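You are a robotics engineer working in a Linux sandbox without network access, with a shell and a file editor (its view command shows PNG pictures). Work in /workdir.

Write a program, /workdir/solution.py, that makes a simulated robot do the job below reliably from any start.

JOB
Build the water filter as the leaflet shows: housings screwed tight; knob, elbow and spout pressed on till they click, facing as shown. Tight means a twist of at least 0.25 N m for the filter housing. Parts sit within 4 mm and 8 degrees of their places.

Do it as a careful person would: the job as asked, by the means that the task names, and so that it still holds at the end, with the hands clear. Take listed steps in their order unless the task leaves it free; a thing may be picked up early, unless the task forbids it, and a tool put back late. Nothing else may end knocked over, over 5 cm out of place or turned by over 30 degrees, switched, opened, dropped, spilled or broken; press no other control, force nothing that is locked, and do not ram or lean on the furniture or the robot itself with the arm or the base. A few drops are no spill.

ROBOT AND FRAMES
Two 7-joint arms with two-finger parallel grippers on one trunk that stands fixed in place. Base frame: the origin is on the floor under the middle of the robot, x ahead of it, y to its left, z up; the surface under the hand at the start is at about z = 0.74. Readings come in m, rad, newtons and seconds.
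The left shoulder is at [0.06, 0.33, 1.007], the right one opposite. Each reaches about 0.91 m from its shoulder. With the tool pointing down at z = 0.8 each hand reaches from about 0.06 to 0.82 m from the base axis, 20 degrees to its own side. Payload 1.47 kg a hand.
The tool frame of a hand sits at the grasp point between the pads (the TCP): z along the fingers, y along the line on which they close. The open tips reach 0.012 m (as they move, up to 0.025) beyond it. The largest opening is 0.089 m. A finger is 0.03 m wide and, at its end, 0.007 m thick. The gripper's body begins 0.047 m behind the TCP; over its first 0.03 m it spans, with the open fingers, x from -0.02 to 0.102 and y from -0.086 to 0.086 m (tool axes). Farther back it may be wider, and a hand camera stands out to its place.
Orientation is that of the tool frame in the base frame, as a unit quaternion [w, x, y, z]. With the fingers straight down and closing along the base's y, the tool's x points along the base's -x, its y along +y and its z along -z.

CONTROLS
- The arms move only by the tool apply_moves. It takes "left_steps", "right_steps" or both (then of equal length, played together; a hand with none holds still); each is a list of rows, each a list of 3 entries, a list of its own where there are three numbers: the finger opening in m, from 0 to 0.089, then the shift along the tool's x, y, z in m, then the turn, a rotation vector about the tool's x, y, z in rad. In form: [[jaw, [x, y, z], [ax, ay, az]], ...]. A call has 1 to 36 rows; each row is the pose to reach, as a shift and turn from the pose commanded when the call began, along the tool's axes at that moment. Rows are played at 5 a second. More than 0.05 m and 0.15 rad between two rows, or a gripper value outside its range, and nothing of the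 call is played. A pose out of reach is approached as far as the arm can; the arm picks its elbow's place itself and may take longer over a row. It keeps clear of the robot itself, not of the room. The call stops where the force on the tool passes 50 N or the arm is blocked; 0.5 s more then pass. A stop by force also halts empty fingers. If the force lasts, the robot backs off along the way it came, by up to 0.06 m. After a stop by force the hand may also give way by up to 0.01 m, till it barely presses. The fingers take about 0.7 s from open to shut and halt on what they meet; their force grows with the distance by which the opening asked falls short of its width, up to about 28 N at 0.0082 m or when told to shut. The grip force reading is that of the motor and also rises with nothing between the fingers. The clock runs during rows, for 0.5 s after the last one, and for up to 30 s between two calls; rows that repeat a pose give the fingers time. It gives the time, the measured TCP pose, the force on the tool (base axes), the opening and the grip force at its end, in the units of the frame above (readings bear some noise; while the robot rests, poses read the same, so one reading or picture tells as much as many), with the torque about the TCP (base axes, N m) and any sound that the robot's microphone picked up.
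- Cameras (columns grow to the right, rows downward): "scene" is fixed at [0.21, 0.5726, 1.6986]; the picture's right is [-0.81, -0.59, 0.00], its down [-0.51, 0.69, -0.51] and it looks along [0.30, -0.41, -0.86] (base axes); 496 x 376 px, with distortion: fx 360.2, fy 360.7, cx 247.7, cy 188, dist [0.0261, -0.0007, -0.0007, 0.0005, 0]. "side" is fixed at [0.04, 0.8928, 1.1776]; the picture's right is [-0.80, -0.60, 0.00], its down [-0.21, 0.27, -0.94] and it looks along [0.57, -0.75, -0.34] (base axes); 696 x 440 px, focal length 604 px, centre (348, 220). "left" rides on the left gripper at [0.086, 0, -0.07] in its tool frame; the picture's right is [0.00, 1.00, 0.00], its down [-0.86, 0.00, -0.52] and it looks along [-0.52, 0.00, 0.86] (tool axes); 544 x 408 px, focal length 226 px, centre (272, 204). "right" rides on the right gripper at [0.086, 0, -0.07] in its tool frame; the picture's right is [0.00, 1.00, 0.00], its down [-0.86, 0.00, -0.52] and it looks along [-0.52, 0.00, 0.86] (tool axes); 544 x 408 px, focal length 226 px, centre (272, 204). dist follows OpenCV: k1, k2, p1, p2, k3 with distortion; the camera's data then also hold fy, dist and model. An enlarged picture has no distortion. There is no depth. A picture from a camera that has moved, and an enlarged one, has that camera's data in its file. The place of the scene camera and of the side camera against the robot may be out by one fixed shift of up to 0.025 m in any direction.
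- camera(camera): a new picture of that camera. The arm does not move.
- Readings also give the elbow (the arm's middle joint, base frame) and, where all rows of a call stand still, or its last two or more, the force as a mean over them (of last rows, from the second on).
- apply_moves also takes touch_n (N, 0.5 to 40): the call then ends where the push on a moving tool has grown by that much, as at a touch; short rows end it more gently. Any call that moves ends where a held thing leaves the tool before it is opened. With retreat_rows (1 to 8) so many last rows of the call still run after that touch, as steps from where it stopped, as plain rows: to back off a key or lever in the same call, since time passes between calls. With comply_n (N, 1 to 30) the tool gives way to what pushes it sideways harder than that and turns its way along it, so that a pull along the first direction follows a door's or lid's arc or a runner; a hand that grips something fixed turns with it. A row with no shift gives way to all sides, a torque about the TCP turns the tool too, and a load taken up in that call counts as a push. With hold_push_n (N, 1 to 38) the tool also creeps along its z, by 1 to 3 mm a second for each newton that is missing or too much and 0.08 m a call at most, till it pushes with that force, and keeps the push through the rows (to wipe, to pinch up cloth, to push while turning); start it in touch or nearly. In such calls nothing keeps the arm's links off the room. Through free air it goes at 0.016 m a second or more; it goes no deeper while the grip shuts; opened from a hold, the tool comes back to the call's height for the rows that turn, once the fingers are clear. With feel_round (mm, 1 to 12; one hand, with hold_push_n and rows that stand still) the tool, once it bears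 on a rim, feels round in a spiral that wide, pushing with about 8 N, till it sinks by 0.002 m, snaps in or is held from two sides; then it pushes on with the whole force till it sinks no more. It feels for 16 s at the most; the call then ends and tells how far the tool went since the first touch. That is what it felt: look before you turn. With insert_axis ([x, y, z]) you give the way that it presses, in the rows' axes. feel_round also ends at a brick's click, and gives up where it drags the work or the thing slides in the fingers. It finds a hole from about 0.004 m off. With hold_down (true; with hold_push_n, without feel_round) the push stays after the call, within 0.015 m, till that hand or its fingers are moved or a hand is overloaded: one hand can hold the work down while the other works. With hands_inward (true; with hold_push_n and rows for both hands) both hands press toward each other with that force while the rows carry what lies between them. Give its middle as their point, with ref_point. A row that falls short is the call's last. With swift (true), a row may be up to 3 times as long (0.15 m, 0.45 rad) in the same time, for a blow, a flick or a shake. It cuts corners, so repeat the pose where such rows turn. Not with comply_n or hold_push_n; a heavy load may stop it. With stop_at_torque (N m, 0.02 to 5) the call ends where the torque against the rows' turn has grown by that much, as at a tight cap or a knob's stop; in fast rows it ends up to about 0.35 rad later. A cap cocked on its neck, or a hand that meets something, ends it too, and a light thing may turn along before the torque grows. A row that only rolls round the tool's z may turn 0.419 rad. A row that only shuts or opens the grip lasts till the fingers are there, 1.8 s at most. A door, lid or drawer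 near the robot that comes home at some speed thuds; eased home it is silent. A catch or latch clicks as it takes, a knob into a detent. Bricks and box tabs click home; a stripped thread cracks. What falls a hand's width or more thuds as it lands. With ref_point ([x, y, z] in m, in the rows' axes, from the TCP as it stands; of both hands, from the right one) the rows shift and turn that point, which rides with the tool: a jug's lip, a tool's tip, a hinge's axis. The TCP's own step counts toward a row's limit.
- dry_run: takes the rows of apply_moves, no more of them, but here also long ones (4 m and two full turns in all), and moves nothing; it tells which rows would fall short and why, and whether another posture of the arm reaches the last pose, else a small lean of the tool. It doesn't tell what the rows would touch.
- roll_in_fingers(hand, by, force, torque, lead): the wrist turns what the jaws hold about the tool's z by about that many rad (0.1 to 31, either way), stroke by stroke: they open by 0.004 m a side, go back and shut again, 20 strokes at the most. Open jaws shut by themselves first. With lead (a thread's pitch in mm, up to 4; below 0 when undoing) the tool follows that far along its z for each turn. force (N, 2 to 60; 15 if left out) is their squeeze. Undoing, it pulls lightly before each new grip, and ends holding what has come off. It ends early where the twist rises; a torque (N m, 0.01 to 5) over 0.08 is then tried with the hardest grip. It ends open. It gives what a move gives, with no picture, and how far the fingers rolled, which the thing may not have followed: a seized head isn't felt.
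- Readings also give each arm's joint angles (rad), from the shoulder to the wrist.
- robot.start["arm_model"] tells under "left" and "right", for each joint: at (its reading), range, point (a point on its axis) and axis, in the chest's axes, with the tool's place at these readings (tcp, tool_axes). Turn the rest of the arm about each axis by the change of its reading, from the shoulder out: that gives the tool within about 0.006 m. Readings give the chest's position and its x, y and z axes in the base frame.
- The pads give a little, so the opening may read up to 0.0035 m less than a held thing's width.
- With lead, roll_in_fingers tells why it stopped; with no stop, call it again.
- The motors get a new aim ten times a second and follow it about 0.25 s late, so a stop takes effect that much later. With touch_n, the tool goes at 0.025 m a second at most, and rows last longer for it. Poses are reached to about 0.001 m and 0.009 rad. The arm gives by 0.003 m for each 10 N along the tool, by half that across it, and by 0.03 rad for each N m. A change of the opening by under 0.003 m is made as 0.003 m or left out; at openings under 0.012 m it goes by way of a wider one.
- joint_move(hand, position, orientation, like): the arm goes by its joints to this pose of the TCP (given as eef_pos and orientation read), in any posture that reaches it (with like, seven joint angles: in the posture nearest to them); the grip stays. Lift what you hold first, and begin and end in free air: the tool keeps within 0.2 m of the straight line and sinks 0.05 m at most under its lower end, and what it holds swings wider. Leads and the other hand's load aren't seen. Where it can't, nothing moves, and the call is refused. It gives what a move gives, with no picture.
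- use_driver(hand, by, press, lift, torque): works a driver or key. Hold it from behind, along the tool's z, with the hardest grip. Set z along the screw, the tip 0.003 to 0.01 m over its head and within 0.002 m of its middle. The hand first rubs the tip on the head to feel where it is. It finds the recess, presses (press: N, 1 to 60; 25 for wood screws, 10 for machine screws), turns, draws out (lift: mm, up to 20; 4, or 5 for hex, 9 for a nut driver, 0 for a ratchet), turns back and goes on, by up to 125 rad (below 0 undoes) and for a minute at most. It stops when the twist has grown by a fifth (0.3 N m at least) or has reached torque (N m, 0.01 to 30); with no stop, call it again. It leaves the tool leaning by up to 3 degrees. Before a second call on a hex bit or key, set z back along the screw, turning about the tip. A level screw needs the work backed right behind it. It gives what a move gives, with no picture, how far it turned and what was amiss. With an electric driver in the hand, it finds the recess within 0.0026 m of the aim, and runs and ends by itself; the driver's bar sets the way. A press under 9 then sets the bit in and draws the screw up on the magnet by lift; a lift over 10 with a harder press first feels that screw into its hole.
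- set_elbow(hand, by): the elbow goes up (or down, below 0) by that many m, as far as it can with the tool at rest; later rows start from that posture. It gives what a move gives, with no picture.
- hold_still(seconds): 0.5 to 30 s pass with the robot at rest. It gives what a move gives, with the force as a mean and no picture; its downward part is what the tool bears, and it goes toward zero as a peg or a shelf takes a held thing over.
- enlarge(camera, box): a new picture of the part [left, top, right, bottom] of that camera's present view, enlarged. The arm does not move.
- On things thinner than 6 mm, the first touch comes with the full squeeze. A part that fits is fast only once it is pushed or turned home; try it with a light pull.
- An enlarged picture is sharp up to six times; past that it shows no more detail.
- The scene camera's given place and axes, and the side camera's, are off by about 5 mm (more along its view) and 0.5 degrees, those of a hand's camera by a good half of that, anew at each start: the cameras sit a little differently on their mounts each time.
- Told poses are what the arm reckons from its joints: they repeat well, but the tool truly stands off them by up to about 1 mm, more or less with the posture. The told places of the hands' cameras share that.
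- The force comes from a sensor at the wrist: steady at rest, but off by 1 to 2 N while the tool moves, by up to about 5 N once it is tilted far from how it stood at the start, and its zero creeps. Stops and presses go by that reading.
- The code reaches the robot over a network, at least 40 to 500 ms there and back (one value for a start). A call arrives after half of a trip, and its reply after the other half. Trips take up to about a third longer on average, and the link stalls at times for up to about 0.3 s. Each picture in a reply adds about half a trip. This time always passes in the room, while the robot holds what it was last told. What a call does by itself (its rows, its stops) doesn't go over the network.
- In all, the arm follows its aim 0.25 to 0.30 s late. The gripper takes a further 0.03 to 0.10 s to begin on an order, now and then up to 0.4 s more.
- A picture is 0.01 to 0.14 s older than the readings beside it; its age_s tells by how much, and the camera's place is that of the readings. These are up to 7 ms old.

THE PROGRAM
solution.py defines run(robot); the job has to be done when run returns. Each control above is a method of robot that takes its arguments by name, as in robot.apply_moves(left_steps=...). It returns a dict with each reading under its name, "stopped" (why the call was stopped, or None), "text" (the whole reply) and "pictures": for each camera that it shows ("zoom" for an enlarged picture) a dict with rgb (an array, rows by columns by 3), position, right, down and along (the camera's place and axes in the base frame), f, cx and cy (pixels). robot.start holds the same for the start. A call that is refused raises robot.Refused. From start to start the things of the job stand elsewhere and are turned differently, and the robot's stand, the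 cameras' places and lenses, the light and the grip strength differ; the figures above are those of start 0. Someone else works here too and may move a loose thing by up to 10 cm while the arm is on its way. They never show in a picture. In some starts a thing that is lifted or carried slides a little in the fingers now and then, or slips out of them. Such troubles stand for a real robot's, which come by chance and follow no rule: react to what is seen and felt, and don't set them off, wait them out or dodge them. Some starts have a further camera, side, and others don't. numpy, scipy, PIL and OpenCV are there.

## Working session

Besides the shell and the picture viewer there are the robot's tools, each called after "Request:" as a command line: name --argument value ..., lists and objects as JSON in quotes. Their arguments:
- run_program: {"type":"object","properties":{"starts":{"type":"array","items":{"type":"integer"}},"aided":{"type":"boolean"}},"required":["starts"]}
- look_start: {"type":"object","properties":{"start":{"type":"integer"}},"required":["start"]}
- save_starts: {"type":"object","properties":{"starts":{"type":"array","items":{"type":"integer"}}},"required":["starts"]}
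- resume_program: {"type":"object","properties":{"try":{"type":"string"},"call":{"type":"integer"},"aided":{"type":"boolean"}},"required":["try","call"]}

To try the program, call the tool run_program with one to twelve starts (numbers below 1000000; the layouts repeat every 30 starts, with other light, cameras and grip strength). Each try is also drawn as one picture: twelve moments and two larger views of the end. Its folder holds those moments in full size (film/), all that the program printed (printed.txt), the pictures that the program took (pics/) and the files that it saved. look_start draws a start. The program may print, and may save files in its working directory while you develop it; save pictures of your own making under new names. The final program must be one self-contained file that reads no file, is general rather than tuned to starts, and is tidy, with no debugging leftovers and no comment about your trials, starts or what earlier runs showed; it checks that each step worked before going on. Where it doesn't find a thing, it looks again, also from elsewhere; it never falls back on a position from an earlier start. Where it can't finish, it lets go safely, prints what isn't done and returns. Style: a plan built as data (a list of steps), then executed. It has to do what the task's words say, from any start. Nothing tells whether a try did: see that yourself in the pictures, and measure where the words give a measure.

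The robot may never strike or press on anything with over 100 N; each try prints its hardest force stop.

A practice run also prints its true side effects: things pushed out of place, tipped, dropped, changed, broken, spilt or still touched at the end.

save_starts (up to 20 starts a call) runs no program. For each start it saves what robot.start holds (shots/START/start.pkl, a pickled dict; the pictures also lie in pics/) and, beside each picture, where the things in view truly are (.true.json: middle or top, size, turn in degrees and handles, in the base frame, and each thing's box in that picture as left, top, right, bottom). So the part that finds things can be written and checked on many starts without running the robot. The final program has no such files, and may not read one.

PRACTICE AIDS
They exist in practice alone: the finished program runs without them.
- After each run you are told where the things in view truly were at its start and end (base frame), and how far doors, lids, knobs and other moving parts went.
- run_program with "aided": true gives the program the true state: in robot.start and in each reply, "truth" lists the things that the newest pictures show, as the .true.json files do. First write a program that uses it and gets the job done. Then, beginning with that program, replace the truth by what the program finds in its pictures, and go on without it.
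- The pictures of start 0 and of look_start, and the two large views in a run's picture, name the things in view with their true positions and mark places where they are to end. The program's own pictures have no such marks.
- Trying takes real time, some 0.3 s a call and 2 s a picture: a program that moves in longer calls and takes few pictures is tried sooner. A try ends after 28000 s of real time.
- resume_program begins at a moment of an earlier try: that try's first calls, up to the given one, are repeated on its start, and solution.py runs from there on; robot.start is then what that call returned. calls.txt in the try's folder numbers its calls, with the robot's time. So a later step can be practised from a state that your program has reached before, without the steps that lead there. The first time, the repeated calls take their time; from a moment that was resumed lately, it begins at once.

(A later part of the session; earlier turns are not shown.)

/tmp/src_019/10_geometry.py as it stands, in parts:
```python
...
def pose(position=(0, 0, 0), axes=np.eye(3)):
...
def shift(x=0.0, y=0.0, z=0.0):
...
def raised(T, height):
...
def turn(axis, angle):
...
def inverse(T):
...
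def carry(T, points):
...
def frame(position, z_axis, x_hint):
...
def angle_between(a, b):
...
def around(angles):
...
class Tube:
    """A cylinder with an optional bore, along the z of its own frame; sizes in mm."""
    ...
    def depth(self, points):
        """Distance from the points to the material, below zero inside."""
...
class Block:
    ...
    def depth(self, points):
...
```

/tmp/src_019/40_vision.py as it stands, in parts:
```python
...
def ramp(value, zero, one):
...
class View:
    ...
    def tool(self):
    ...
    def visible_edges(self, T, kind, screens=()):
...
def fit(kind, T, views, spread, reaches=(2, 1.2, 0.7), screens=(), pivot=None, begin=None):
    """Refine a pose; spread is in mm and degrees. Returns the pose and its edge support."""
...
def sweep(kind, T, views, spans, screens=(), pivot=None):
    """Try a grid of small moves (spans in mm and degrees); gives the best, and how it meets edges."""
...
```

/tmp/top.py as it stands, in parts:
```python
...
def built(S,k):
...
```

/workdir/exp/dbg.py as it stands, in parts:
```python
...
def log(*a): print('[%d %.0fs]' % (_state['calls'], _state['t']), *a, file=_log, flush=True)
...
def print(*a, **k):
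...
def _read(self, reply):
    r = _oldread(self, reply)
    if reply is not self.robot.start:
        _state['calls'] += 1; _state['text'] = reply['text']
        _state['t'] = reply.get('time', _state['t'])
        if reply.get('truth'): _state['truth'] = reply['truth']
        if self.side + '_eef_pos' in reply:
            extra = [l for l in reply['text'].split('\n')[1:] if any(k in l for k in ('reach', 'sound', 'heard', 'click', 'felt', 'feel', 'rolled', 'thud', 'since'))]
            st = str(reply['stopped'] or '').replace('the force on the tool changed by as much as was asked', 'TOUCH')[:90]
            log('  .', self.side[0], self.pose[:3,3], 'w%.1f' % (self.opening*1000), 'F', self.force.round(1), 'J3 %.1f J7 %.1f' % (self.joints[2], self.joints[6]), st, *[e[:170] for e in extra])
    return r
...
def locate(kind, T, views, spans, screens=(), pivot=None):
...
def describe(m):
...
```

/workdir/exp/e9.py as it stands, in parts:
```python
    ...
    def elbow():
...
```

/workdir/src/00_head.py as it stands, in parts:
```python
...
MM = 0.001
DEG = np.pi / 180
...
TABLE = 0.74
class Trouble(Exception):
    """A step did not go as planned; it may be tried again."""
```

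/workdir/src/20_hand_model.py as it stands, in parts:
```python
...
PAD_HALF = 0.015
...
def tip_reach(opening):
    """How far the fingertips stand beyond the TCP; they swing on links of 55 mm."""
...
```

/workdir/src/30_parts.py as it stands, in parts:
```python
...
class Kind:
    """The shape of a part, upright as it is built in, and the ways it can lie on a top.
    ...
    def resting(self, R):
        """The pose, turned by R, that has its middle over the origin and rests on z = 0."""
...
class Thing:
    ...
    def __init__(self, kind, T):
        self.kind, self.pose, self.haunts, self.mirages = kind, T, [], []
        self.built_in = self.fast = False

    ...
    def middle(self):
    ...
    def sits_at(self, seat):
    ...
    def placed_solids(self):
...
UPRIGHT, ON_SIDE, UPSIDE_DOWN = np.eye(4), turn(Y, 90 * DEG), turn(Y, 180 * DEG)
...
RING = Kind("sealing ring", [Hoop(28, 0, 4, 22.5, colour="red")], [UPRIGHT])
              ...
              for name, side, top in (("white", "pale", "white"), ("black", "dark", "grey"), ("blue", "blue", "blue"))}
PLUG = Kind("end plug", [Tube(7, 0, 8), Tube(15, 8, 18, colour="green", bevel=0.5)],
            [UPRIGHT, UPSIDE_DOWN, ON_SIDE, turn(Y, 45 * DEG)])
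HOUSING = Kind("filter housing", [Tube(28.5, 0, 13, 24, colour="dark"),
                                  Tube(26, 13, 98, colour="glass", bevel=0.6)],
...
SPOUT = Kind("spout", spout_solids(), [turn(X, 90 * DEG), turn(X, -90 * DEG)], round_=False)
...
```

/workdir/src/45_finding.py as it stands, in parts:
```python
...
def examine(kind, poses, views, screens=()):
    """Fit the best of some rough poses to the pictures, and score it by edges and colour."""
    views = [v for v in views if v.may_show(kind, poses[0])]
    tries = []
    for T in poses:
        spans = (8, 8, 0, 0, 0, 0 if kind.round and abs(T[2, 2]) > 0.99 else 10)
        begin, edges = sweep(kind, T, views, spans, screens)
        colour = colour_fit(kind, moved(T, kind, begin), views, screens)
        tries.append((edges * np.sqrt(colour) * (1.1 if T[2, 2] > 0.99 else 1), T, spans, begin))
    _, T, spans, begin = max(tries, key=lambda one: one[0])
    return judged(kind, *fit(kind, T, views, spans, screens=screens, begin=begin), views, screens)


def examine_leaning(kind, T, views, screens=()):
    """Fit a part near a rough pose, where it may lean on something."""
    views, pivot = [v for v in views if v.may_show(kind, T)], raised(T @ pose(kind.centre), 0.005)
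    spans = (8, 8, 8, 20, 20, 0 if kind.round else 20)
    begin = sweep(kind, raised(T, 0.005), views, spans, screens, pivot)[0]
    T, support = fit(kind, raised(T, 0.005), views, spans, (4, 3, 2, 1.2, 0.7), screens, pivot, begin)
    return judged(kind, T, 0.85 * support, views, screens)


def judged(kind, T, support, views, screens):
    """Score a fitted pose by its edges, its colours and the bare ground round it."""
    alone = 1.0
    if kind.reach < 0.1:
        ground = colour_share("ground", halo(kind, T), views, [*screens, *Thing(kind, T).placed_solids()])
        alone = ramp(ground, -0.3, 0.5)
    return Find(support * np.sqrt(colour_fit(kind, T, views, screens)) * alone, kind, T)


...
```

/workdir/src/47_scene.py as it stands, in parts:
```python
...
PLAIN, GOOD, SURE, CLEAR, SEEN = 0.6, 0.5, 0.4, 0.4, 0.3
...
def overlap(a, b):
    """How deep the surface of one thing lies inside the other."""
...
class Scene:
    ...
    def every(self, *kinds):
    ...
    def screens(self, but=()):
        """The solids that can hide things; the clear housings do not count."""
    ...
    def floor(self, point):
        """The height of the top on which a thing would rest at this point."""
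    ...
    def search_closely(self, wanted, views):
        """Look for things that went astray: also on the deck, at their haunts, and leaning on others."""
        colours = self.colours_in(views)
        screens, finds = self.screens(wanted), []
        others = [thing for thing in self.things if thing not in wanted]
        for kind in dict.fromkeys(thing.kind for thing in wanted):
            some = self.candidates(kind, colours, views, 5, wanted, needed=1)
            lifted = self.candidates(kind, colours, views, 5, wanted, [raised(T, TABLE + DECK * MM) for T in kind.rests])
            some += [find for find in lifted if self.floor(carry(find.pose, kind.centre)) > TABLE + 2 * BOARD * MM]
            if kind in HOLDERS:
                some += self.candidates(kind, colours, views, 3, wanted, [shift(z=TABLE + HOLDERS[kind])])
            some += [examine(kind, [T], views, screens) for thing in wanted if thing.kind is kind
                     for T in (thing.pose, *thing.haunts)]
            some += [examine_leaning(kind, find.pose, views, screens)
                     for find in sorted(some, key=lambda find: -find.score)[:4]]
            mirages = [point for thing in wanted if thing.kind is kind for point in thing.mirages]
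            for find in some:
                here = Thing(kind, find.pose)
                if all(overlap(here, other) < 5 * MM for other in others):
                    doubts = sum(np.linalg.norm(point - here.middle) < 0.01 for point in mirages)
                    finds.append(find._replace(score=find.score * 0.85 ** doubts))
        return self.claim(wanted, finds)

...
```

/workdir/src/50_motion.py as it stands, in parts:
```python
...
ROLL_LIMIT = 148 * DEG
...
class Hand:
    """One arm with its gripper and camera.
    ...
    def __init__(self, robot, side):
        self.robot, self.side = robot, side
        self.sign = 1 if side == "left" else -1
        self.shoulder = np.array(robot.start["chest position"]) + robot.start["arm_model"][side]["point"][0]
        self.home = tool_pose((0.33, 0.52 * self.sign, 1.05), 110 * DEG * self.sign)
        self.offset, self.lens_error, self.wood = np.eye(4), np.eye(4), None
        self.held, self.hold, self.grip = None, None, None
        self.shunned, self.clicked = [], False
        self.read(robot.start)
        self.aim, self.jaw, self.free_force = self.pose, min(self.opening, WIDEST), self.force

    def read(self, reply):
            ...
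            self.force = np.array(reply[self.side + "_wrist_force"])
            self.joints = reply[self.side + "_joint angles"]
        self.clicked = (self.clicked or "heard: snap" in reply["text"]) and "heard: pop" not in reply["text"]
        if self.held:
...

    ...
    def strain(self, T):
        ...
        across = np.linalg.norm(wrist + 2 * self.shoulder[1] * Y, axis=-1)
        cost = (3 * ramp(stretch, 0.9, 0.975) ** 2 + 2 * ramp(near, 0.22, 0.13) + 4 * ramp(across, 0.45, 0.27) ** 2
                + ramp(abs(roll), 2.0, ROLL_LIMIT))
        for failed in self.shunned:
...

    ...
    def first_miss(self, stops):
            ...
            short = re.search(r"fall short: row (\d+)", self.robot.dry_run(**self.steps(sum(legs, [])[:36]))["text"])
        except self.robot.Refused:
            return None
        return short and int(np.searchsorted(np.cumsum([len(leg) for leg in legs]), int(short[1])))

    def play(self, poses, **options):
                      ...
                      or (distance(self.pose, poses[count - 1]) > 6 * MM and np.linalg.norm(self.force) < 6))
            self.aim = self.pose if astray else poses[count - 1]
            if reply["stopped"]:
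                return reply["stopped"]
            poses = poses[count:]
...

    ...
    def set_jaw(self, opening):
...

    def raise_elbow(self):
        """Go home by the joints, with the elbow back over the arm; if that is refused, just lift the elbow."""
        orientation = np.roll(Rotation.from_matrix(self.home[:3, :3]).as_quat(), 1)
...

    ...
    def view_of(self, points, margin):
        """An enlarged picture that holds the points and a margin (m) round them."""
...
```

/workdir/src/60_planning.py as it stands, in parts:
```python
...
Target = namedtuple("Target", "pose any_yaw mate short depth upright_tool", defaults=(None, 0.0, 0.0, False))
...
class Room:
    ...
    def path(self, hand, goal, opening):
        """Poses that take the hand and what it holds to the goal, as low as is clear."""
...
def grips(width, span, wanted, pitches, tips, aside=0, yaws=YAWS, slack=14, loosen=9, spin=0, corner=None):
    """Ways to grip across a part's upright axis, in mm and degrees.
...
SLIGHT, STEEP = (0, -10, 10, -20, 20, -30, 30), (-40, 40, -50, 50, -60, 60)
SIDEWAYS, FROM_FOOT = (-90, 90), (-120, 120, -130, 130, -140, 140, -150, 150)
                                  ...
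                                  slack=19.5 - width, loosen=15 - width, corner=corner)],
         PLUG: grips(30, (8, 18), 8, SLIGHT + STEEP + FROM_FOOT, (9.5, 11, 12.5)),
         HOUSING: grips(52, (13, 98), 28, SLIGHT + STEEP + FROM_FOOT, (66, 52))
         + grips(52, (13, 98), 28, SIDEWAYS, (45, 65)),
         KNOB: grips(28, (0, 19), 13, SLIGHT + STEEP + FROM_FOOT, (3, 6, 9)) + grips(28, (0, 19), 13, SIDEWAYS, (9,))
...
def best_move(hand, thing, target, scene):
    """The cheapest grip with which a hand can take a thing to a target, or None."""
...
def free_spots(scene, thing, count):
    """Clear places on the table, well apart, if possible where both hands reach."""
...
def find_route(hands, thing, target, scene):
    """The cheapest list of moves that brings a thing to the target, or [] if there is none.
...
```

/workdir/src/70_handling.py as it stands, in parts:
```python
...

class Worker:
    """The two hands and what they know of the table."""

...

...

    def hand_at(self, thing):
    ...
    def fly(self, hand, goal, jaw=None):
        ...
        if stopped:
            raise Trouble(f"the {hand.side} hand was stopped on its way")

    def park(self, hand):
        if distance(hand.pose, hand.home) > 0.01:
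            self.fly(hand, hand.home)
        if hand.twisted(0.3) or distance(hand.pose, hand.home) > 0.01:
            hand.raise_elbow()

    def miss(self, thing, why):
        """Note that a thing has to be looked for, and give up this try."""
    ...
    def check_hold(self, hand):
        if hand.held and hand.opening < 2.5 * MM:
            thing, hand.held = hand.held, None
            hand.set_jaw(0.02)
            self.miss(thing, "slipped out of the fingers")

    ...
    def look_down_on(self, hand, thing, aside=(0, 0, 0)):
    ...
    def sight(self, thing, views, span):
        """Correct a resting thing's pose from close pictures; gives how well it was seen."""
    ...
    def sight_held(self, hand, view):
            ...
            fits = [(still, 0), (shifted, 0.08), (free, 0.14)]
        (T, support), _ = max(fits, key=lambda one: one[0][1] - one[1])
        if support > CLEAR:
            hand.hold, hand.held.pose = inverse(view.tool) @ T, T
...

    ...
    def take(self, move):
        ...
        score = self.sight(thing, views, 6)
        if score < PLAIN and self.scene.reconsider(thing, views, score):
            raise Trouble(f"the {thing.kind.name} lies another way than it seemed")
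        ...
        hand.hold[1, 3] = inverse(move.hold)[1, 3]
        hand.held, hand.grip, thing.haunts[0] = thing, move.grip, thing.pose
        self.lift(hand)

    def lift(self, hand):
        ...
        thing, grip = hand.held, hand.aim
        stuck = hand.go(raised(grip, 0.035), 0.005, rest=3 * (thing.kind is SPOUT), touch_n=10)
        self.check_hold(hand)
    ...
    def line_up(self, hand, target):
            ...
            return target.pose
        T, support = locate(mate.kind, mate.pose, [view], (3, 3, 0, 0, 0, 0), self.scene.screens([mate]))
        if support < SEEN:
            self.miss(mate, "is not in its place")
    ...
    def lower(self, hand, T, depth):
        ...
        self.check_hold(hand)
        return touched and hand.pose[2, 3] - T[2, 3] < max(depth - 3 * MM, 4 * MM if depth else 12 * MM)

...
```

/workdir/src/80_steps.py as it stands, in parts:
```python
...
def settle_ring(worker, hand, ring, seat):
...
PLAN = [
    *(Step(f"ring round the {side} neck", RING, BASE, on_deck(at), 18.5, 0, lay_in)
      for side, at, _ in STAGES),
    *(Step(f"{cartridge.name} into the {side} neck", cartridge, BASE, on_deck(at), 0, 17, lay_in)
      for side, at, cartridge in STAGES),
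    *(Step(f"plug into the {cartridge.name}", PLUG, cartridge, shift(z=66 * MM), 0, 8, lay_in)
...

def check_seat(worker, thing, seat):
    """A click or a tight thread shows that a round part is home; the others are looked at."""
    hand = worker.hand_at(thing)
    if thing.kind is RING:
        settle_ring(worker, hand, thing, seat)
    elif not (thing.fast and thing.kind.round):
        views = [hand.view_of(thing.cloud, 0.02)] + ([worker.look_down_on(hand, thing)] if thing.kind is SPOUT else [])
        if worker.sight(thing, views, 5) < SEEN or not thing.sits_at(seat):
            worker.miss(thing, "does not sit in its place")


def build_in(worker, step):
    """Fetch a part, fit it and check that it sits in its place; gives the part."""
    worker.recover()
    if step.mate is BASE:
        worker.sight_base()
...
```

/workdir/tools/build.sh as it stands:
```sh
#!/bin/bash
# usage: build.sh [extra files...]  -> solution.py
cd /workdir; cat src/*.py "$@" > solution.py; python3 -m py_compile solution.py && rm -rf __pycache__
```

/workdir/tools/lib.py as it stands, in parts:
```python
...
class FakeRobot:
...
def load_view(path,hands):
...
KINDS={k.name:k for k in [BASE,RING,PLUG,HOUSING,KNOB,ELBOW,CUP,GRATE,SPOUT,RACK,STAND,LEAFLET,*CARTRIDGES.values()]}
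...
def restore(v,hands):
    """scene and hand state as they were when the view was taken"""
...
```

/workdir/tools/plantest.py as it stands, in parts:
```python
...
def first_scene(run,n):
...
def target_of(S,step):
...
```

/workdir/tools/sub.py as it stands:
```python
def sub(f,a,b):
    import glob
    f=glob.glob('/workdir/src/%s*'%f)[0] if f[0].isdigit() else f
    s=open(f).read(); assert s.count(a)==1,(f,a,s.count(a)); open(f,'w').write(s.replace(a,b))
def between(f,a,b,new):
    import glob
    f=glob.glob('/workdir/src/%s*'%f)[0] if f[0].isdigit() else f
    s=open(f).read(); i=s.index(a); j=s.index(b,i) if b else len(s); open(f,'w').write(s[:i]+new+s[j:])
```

```bash
cd /workdir; cat > /tmp/e.py <<'E'
exec(open('/workdir/tools/sub.py').read())
between('30','PLUG = Kind(','HOUSING =','''PLUG = Kind("end plug", [Tube(7, 0.8, 9, bevel=0.1, edges="foot sides"), Tube(14.9, 9.1, 16.9, colour="green", bevel=0),
                         Tube(6.2, 0, 9, edges=""), Tube(13.8, 8, 18, edges="")],
            [UPRIGHT, UPSIDE_DOWN, ON_SIDE, turn(Y, 45 * DEG)])
''')
sub('30','self.built_in = self.fast = False','self.built_in = self.fast = self.strayed = False')
between('45','    _, T, spans, begin = max(tries','def examine_leaning','''    best = max(tries, key=lambda one: one[0])
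    rivals = [one for one in tries if one[0] > 0.8 * best[0] and abs(one[1][2, 2] - best[1][2, 2]) > 0.2]
    finalists = [best] + sorted(rivals, key=lambda one: -one[0])[:1]
    return max((judged(kind, *fit(kind, T, views, spans, screens=screens, begin=begin), views, screens)
                for _, T, spans, begin in finalists), key=lambda find: find.score)


''')
sub('45','''        alone = ramp(ground, -0.3, 0.5)
''','''        alone = ramp(ground, -0.3, 0.5) * (carry(T, kind.cloud)[:, 2].min() > TABLE - 3 * MM)
''')
sub('47','''        others = [thing for thing in self.things if thing not in wanted]
        for kind in dict''','''        others = [thing for thing in self.things if thing not in wanted]
        for thing in wanted:
            thing.strayed = True
        for kind in dict''')
sub('70','if score < PLAIN and self.scene.reconsider','if (score < PLAIN or thing.strayed) and self.scene.reconsider')
# slips
sub('50','''            self.joints = reply[self.side + "_joint angles"]
''','''            self.joints, self.elbow = reply[self.side + "_joint angles"], reply[self.side + "_elbow"]
        if "held thing left the tool" in str(reply["stopped"]):
            self.slipped = True
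''')
sub('50','self.shunned, self.clicked = [], False','self.shunned, self.clicked, self.slipped = [], False, False')
sub('70','''        if hand.held and hand.opening < 2.5 * MM:
            thing, hand.held = hand.held, None
            hand.set_jaw(0.02)
''','''        if hand.held and (hand.slipped or hand.opening < 2.5 * MM):
            thing, hand.held = hand.held, None
            hand.set_jaw(max(hand.opening + 8 * MM, 20 * MM))
''')
sub('70','''        hand.held, hand.grip, thing.haunts[0] = thing, move.grip, thing.pose
''','''        hand.held, hand.grip, hand.slipped, thing.haunts[0] = thing, move.grip, False, thing.pose
''')
# elbow
sub('50','''        cost = (3 * ramp(stretch, 0.9, 0.975) ** 2 + 2 * ramp(near, 0.22, 0.13) + 4 * ramp(across, 0.45, 0.27) ** 2
                + ramp(abs(roll), 2.0, ROLL_LIMIT))''','''        cost = (3 * ramp(stretch, 0.9, 0.975) ** 2 + 8 * ramp(stretch, 0.42, 0.26) ** 2 + 2 * ramp(near, 0.22, 0.13)
                + 4 * ramp(across, 0.45, 0.27) ** 2 + ramp(abs(roll), 2.0, ROLL_LIMIT))''')
sub('50','''    def raise_elbow(self):
        """Go home by the joints, with the elbow back over the arm; if that is refused, just lift the elbow."""''','''    def lift_elbow(self):
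        self.read(self.robot.set_elbow(hand=self.side, by=0.3))
        self.aim = self.pose

    def untwist(self):
        """Go home by the joints, with the elbow back over the arm; if that is refused, just lift the elbow."""''')
sub('50','''        except self.robot.Refused:
            self.read(self.robot.set_elbow(hand=self.side, by=0.3))
        self.aim = self.pose''','''            self.aim = self.pose
        except self.robot.Refused:
            self.lift_elbow()''')
sub('70','hand.raise_elbow()','hand.untwist()')
sub('70','''            raise Trouble(f"the {hand.side} hand was stopped on its way")
''','''            raise Trouble(f"the {hand.side} hand was stopped on its way")
        if hand.elbow[2] < hand.shoulder[2]:
            hand.lift_elbow()
''')
# held: pads must still touch
sub('70','''        (T, support), _ = max(fits, key=lambda one: one[0][1] - one[1])
''','''        possible = [one for one in fits if between_pads(kind, inverse(view.tool) @ one[0][0], hand.opening)]
        (T, support), _ = max(possible or fits[:1], key=lambda one: one[0][1] - one[1])
''')
sub('70','''class Worker:''','''def between_pads(kind, hold, opening):
    """Whether both pads touch a part that has this pose in the tool's frame."""
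    tip = tip_reach(opening)
    for y in (-opening / 2, opening / 2):
        pad = np.array(list(product(np.linspace(-PAD_HALF, PAD_HALF, 13), [y], np.linspace(tip - 0.036, tip, 15))))
        if min(s.depth(carry(inverse(hold @ s.pose), pad)).min() for s in kind.solids) > 2.5 * MM:
            return False
    return True


class Worker:''')
sub('70','''        T, support = locate(mate.kind, mate.pose, [view], (3, 3, 0, 0, 0, 0), self.scene.screens([mate]))
''','''        screens = self.scene.screens([mate])
        if len(view.visible_edges(mate.pose, mate.kind, screens).points) < 25:
            return target.pose
        T, support = locate(mate.kind, mate.pose, [view], (3, 3, 0, 0, 0, 0), screens)
''')
sub('70','< max(depth - 3 * MM, 4 * MM if depth else 12 * MM)','< (max(depth - 3 * MM, 3 * MM) if depth else 12 * MM)')
sub('exp/dbg.py',"'J3 %.1f J7 %.1f' % (self.joints[2], self.joints[6])","'J3 %.1f J7 %.1f E%.2f' % (self.joints[2], self.joints[6], self.elbow[2])")
E
python3 /tmp/e.py && grep -h "LOWERED drip" runs/019*/log.txt runs/020*/log.txt | cut -d' ' -f4- | tr '\n' ';'
```

```text
drip cup True [ 0.6 -0.3  1.6];drip grate True [-0.3 -0.5 -0.4];drip cup True [-2.   0.4  0.7];drip grate True [ 0.2 -0.3 -0.5];drip cup True [-0.3 -0.1  0.2];drip grate True [ 0.3 -0.  -0.1];drip cup True [0.3 0.4 1.6];drip grate True [1.  0.2 1. ];drip cup False [-7.9 -4.   5.3];drip cup True [5.7 4.5 0.9];drip cup False [ 0.5 -1.3  5.7];drip cup False [ 0.8 -0.5  5.7];drip cup False [ 1.3 -1.3  5.3];drip cup True [8.  1.5 0.9];drip cup False [ 1.1 -0.7  5.1];drip cup False [ 1.5 -1.4  4.2];drip cup True [ 1.8 -0.8  4. ];drip cup False [-0.6 -1.3  5.5];drip cup False [ 0.9 -0.3  5.8];drip cup False [3.3 0.4 4.5];drip cup False [-0.8 -0.5  5.3];drip cup False [ 1.3 -0.8  5.4];drip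 cup False [ 1.6 -0.6  5.9];drip cup False [ 0.8 -0.3  5.1];drip cup False [ 1.  -0.4  4.8];drip cup False [ 0.1 -1.5  4.8];drip cup False [-0.9 -0.7  6. ];drip cup False [ 1.9 -0.4  5.7];drip cup True [ 6.9 -0.6  0.4];drip cup True [7.5 2.4 2.5];drip cup False [-0.8 -0.4  6.1];drip cup False [-1.  -1.1  6. ];drip cup True [ 8.2  0.3 -0. ];drip cup True [ 6.5  1.2 -0.2];drip cup False [1.8 0.6 5.8];drip cup False [ 0.9 -1.2  6.1];drip cup False [-9.5 -9.7  6.2];drip cup True [ 6.3  4.2 -0.3];drip cup True [11.4  2.3  0.9];drip cup True [8.3 4.2 1.4];drip cup True [6.7 0.5 0. ];drip cup True [ 6.5  1.7 -0.3];drip cup False [ 0.6 -2.   5.1];drip cup False [-0.1 -1.3  5.2];drip cup False [ 0.  -1.1  4.6];drip cup False [ 0.9 -0.3  5.8];drip cup False [ 0.4 -0.1  6.7];drip cup False [ 0.5 -0.2  6.6];drip cup False [0.8 2.  4.6];drip cup False [ 0.5 -1.1  4.2];drip cup False [ 0.4 -0.9  4. ];drip cup True [6.5 0.3 0.2];drip cup True [ 5.6  4.2 -0.1];drip cup False [ 1.1 -1.9  5.4];drip cup False [0.5 0.1 4.9];drip cup False [ 0.5 -0.9  5.1];drip cup False [ 0.4 -0.3  5.8];drip cup False [ 0.7 -0.6  5.6];drip cup False [ 1.2 -1.   5.2];drip cup False [ 0.8 -1.3  6.8];drip cup False [ 1.7 -0.2  6.7];drip cup False [ 0.9 -0.9  6.5];drip cup True [ 9.   1.  -0.1];drip cup True [8.5 1.  0.1];drip cup True [ 6.1  2.2 -0.4];drip cup True [ 9.3  0.3 -0.2];drip cup False [ 2.  -0.7  5.8];drip cup False [ 1.8 -0.4  5.6];drip cup True [ 5.8 -1.2  0.1];drip cup False [ 1.5 -1.5  6. ];drip cup False [ 1.4 -1.2  6.1];drip cup True [5.2 3.8 0.6];drip grate True [0.8 5.5 3.9];drip cup True [ 5.6 -1.2  0.2];drip cup True [7.7 1.  1.6];drip cup True [ 8.3 -0.5  1.2];drip cup True [9.4 0.3 0. ];drip cup True [ 8.4 -0.1  2.6];drip cup True [ 6.  -2.1  2.6];drip cup False [-4.9  0.4  4.5];drip cup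 False [-0.8 -1.1  4.3];drip cup False [1.8 0.7 4. ];drip cup True [ 0.9 -2.2  1.8];drip grate True [ 0.6 -0.2 -0.8];drip cup False [4.1 8.9 5.6];drip cup False [-8.7 -4.9  5.5];drip cup False [-5.2 -8.5  6. ];drip cup False [0.7 0.1 5.7];drip cup False [4.4 8.1 5.9];drip cup False [-0.6 -0.7  6.1];drip cup True [2.6 2.3 3.3];drip grate True [ 1.6  0.7 -0.9];drip cup False [-11.6   4.8   5.1];drip cup False [-1.  -1.5  5.7];drip cup True [2.3 3.4 1.2];drip cup True [7.2 1.5 3.1];drip grate True [ 2.3  0.7 -0.8];
```

```bash
cd /workdir; cat > /tmp/lean.py <<'E'
exec(open('/workdir/tools/lib.py').read())
import re
out={}
for d in sorted(glob.glob('runs/%s_start*'%sys.argv[1])):
    if not os.path.exists(d+'/log.txt'): continue
    n=int(d.split('start')[1]); hands={s:Hand(FakeRobot(n),s) for s in ('left','right')}
    L=open(d+'/log.txt').read()
    for name,k in re.findall(r'LOWERED (\w+ \w+) True[^\n]*\n(?:[^\n]*  \. [^\n]*\n)*[^\n]*locate v(\d+) \1',L):
        if name in ('sealing ring','filter housing','tap knob','inlet elbow'): continue
        v=load_view(f'{d}/v{int(k):03d}.pkl',hands); S=restore(v,hands); K=KINDS[name]
        t=min(S.every(K),key=lambda t:np.linalg.norm(t.middle-v.tool[:3,3]))
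        if t.middle[2]<0.78: continue
        sc=S.screens([t]); T,s=locate(K,t.pose,[v],(5,5,0,0,0,0),sc)
        t0=time.time()
        piv=pose(carry(T,K.centre))
        R=raised(T,0.003); b=sweep(K,R,[v],(4,4,3,20,20,0),sc,piv)[0]
        R,s2=fit(K,R,[v],(4,4,3,15,15,0),(3,2,1.2,0.7),sc,piv,b)
        tr=[x for x in v.saved['truth'] if x['name']==name]
        tr=min(tr,key=lambda x:np.linalg.norm(x['centre']-t.middle)) if tr else dict(tilt=-1,centre=t.middle)
        row=(n,int(k),round(s,2),round(s2,2),round(angle_between(R[:3,2],Z)/DEG),round((carry(R,K.centre)-t.middle)[2]*1000,1),tr['tilt'],round((tr['centre']-t.middle)[2]*1000,1))
        out.setdefault(name.split()[1],[]).append(row)
for k,r in out.items():
    a=np.array(r); good=(a[:,6]<3)&(np.abs(a[:,7])<2.5); print(k,len(a),'good: sup',a[good,2].mean().round(2),a[good,2].min(),'gain max',(a[good,3]-a[good,2]).max().round(2),'tilt max',a[good,4].max())
    for x in r:
        if not(x[6]<3 and abs(x[7])<2.5) or (x[3]-x[2]>0.08 and x[4]>5): print('   ',[float(y) for y in x])
E
python3 /tmp/lean.py 020 > /tmp/o1.txt & python3 /tmp/lean.py 019 > /tmp/o2.txt; wait; cat /tmp/o1.txt /tmp/o2.txt
```

```text
cartridge 36 good: sup 0.77 0.59 gain max 0.11 tilt max 6.0
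plug 34 good: sup 0.89 0.5 gain max 0.2 tilt max 25.0
    [12.0, 59.0, 0.5, 0.7, 24.0, 0.3, 0.0, -0.0]
    [17.0, 48.0, 0.88, 0.99, 16.0, 1.1, 0.0, -0.0]
    [30.0, 51.0, 0.82, 0.94, 15.0, 0.3, 0.0, -0.0]
    [30.0, 61.0, 1.0, 0.99, 4.0, 1.9, 180.0, 8.0]
cup 22 good: sup 0.48 0.37 gain max 0.22 tilt max 29.0
    [10.0, 97.0, 0.43, 0.56, 29.0, 2.9, 0.0, 0.0]
    [11.0, 151.0, 0.46, 0.54, 13.0, 5.1, 0.0, -0.0]
    [11.0, 167.0, 0.47, 0.59, 15.0, 3.4, 0.0, -0.0]
    [11.0, 189.0, 0.49, 0.58, 15.0, 3.8, 0.0, -0.0]
    [12.0, 89.0, 0.44, 0.66, 26.0, 2.0, 0.0, 0.0]
    [12.0, 103.0, 0.37, 0.47, 29.0, 2.1, 0.0, 0.0]
    [12.0, 134.0, 0.4, 0.52, 28.0, 1.5, 0.0, -0.0]
    [16.0, 206.0, 0.44, 0.53, 9.0, 4.5, 0.0, 0.0]
    [16.0, 213.0, 0.41, 0.49, 14.0, 5.3, 0.0, 0.0]
    [17.0, 103.0, 0.51, 0.68, 15.0, 4.4, 0.0, 0.0]
    [18.0, 95.0, 0.44, 0.62, 7.0, 5.5, 0.0, 0.0]
    [18.0, 102.0, 0.47, 0.6, 15.0, 2.6, 0.0, -0.0]
    [18.0, 116.0, 0.43, 0.73, 6.0, 0.9, 7.0, 3.0]
grate 2 good: sup 0.92 0.9 gain max -0.02 tilt max 21.0
cartridge 25 good: sup 0.78 0.61 gain max 0.07 tilt max 8.0
    [30.0, 60.0, 0.79, 0.73, 5.0, 3.3, 180.0, 0.0]
plug 31 good: sup 0.91 0.61 gain max 0.13 tilt max 23.0
    [13.0, 49.0, 0.8, 0.92, 14.0, 0.1, 0.0, -0.0]
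    [17.0, 47.0, 0.82, 0.95, 15.0, 0.2, 0.0, -0.0]
    [30.0, 63.0, 0.83, 0.93, 12.0, 1.4, 0.0, -0.0]
cup 3 good: sup 0.76 0.71 gain max -0.13 tilt max 14.0
grate 4 good: sup 0.94 0.91 gain max -0.08 tilt max 24.0
```

```bash
cd /workdir; grep -v "  \. " runs/020_start17/log.txt | tail -32 | cut -c1-210
```

```text
[935 2135s] doubtful v157 []
[935 2135s] claim spout 0.66 [ 0.567 -0.028  0.853] z1.0 | spout 0.65 [ 0.567 -0.028  0.854] z1.0 | spout 0.64 [ 0.567 -0.028  0.853] z1.0 | spout 0.56 [ 0.567 -0.028  0.853] z1.0 | spout 0.55 [ 0.567 -0.028  0
[938 2148s] locate v158 base  sup 0.46 col 0.45 moved [ 2.1 -5.1  0. ] [ 0.   0.  -1.9] 
[938 2148s] BASE moved [ 3.3 -6.   0. ] [ 0.    0.   -1.94]
[938 2148s] TAKE [ 0.567 -0.028  0.853] spout r c5.6 g0.0 w9 p50 [yaw-89 lean50>yaw-92 lean50] to [ 0.591 -0.031  0.79 ]
[944 2154s] locate v159 spout  sup 0.74 col 0.50 moved [-1.   0.2  0. ] [ 0.   0.  -0.3] 
[944 2154s] SIGHT spout 0.5573772401100642 [ 0.6001 -0.0271  0.789 ] yaw 0.5
[952 2173s] PRINT spout pressed into the o: the spout does not come free
[958 2180s] doubtful v163 []
[958 2180s] claim spout 0.57 [ 0.565 -0.03   0.854] z1.0 | spout 0.47 [ 0.567 -0.031  0.853] z1.0 | spout 0.47 [ 0.566 -0.031  0.853] z1.0 | spout 0.40 [ 0.566 -0.029  0.852] z1.0 | spout 0.39 [ 0.56  -0.031  0
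[961 2195s] locate v164 base  sup 0.29 col 0.47 moved [-2.3  5.7  0. ] [0. 0. 2.] 
[974 2218s] SHORT [4.  1.  1.1] [-0.55 -0.53 -0.05  2.3  -0.02  1.37 -1.8 ]
[984 2234s] BASE moved [5.  6.4 0. ] [0.   0.   1.35]
[991 2247s] doubtful v177 []
[991 2247s] claim  LEFT []
[992 2251s] TAKE [ 0.565 -0.03   0.854] spout r c5.6 g0.0 w9 p50 [yaw-88 lean50>yaw-90 lean50] to [ 0.6   -0.024  0.79 ]
[998 2260s] locate v178 spout  sup 0.66 col 0.55 moved [-1.5 -0.3  0. ] [-0.  -0.  -0.8] 
[998 2260s] SIGHT spout 0.5114811872627829 [ 0.5974 -0.0289  0.7903] yaw 1.8
[1007 2278s] locate v180 spout HELD sup 0.59 col 0.47 moved [ 0.   0.1 -8.1] [-2.7  0.1  0. ] 
[1007 2278s] locate v180 spout HELD sup 0.63 col 0.47 moved [0.  0.  1.8] [ 0. -0.  0.] 
[1007 2278s] held v180 spout True moved [-6.3 -0.5  5.4] [-0.  -0.   0.2] 
[1014 2296s] LOWERED spout True [ 0.8 -4.4 -8.5]
[1029 2311s] locate v181 spout  sup 0.82 col 0.52 moved [ 0.5 -3.2  0. ] [ 0.   0.  -0.3] 
[1029 2311s] SIGHT spout 0.5741495929701405 [ 0.5999 -0.0279  0.789 ] yaw -1.1
[1029 2311s] DONE spout pressed into the outlet
[1035 2318s] doubtful v185 []
[1035 2318s] claim  LEFT []
[1035 2318s] DONE last look
[1035 2318s] DONE letting go
[1035 2318s] DONE hands clear
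[1036 2323s] DONE hands clear
[1036 2323s] PRINT The water filter is built.
```

```bash
cd /workdir; cat > /tmp/e.py <<'E'
exec(open('/workdir/tools/sub.py').read())
between('80','def check_seat(','def build_in','''def check_seat(worker, thing, seat):
    """A click or a tight thread shows that a part is home; the others, and how parts face, are looked at."""
    hand = worker.hand_at(thing)
    if thing.kind is RING:
        settle_ring(worker, hand, thing, seat)
    elif not (thing.fast and thing.kind.round):
        views = [hand.view_of(thing.cloud, 0.02)] + ([worker.look_down_on(hand, thing)] if thing.kind is SPOUT else [])
        seen = worker.sight(thing, views, 5) > SEEN
        if thing.fast:
            thing.pose = pose(seat[:3, 3], thing.pose[:3, :3])
        if not ((seen or thing.fast) and thing.sits_at(seat)):
            worker.miss(thing, "does not sit in its place")


''')
sub('70','rest=3 * (thing.kind is SPOUT), touch_n=10)','rest=3 * (thing.kind is SPOUT), touch_n=25 if thing.fast else 10)')
sub('60','''         PLUG: grips(30, (8, 18), 8, SLIGHT + STEEP + FROM_FOOT, (9.5, 11, 12.5)),
''','''         PLUG: grips(30, (8, 18), 8, SLIGHT + STEEP + FROM_FOOT, (9.5, 11, 12.5))
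         + grips(30, (8, 18), 8, FROM_FOOT, (11,), corner=14),
''')
open('/workdir/src/60_planning.py','a').write('''

def tipping_move(hands, thing, scene):
    """A move that turns a part on its head past its balance, to end just over the table; or None."""
    spots = list(free_spots(scene, thing, 2))
    for drop, tilt in product((0.005, 0.01, 0.016), (70, 80, 90)):
        tipped = thing.kind.resting(turn(Y, tilt * DEG))
        moves = [best_move(hand, thing, Target(raised(spot, drop) @ turn(Z, yaw * DEG) @ tipped, True), scene)
                 for hand, spot, yaw in product(hands, spots, range(0, 360, 45))]
        if any(moves):
            return min(filter(None, moves), key=lambda move: move.cost)
    return None
''')
E
python3 /tmp/e.py; cat > /tmp/tip.py <<'E'
__name__='x'; exec(open('/workdir/tools/top.py').read())
rng=np.random.default_rng(int(sys.argv[1]))
for _ in range(int(sys.argv[2])):
    n=int(rng.integers(10,20)); S,H=first_scene('020',n); k=int(rng.integers(6,9)); step=PLAN[k]
    built(S,k); t=[t for t in S.every(step.kind) if not t.built_in][0]
    seat=target_of(S,step).pose; a=t.middle
    for _ in range(200):
        s=rng.choice([0,1,rng.random()]); p=a+(seat[:3,3]-a)*s+np.append(rng.normal(0,0.05,2),0)
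        t.pose=shift(p[0],p[1],S.floor(p))@t.kind.rests[1]
        if p[0]>0.25 and all(max(overlap(t,o),overlap(o,t))<0.8*MM for o in S.things if o is not t) and len({S.floor(q) for q in t.middle+0.008*around(np.arange(4)*1.57)})==1: break
    gap=sorted((min(s.depth(carry(inverse(T@s.pose),t.cloud)).min() for T,s in o.placed_solids()),o.kind.name) for o in S.things if o is not t)[:2]
    t0=time.time(); r=find_route(H,t,target_of(S,step),S); t1=time.time(); m=None if r else tipping_move(H,t,S)
    print(n,t.middle.round(3),[(g[1][:6],round(g[0]*1000)) for g in gap],'route %.0fs'%(t1-t0),[describe(m)[:34] for m in r],'tip %.0fs'%(time.time()-t1),describe(m),m and round((carry(m.target.pose,PLUG.cloud)[:,2].min()-TABLE)*1000),flush=True)
E
python3 /tmp/tip.py 1 6 > /tmp/o1.txt & python3 /tmp/tip.py 2 6 > /tmp/o2.txt; wait; cat /tmp/o1.txt /tmp/o2.txt
```

```text
Still running in the background as job /tmp/bash_jobs.1000/a669c5e61d8e (pid 8161).
```

```bash
cat /tmp/o1.txt /tmp/o2.txt
```

```text
14 [0.325 0.23  0.749] [('filter', 99), ('base', 152)] route 29s ['r c8.1 w30 p-120>yaw130 lean29 z0.', 'l c5.5 w30 p-50>yaw29 lean50 z1.0 '] tip 0s none None
11 [0.426 0.198 0.749] [('base', 51), ('sealin', 125)] route 45s ['r c10.7 w30 p-120>yaw180 lean29 z0', 'r c6.3 w30 p-60>yaw75 lean59 z1.0 '] tip 0s none None
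17 [0.472 0.352 0.749] [('base', 76), ('drip c', 89)] route 45s ['l c8.0 w30 p-120>yaw-130 lean29 z0', 'r c7.7 w30 p-60>yaw15 lean59 z1.0 '] tip 0s none None
13 [0.651 0.325 0.749] [('base', 52), ('ring r', 54)] route 26s ['l c8.2 w30 p-120>yaw130 lean29 z0.', 'l c6.7 w30 p-60>yaw14 lean59 z1.0 '] tip 0s none None
10 [ 0.509 -0.003  0.781] [('base', 0), ('sealin', 40)] route 106s ['l c8.7 w30 p-120>yaw180 lean29 z0.', 'r c5.4 w30 p-50>yaw75 lean50 z1.0 '] tip 0s none None
12 [0.554 0.253 0.749] [('drip c', 38), ('drip g', 49)] route 46s ['l c7.9 w30 p-120>yaw180 lean29 z0.', 'l c5.4 w30 p-50>yaw-75 lean50 z1.0'] tip 0s none None
18 [0.469 0.259 0.749] [('base', 38), ('sealin', 111)] route 38s ['l c7.4 w30 p-120>yaw-130 lean29 z0', 'l c5.1 w30 p-50>yaw-75 lean50 z1.0'] tip 0s none None
18 [0.633 0.311 0.749] [('drip c', 74), ('base', 86)] route 25s ['l c7.7 w30 p-120>yaw-130 lean29 z0', 'r c5.2 w30 p-40>yaw89 lean40 z1.0 '] tip 0s none None
12 [0.508 0.349 0.749] [('drip g', 109), ('drip c', 135)] route 30s ['l c8.0 w30 p-120>yaw180 lean29 z0.', 'r c5.4 w30 p-50>yaw119 lean50 z1.0'] tip 0s none None
11 [0.435 0.249 0.749] [('base', 42), ('sealin', 117)] route 46s ['l c10.8 w30 p-120>yaw180 lean29 z0', 'r c6.3 w30 p-60>yaw75 lean59 z1.0 '] tip 0s none None
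11 [0.44  0.255 0.749] [('base', 38), ('sealin', 115)] route 49s ['l c10.8 w30 p-120>yaw180 lean29 z0', 'r c6.3 w30 p-60>yaw75 lean59 z1.0 '] tip 0s none None
```

```bash
cd /workdir; pkill -f tip.py; python3 - <<'E'
exec(open('/workdir/tools/sub.py').read())
between('60','\n\ndef tipping_move',None,'')
E
tail -5 src/60*; tools/build.sh exp/dbg.py
```

```text
    return best if route_cost(best) < 24 else min(best, by_way_of(lying, standing_up, thing.pose), key=route_cost)


def route_cost(moves):
    return sum(move.cost + 4 for move in moves) if moves else np.inf
```

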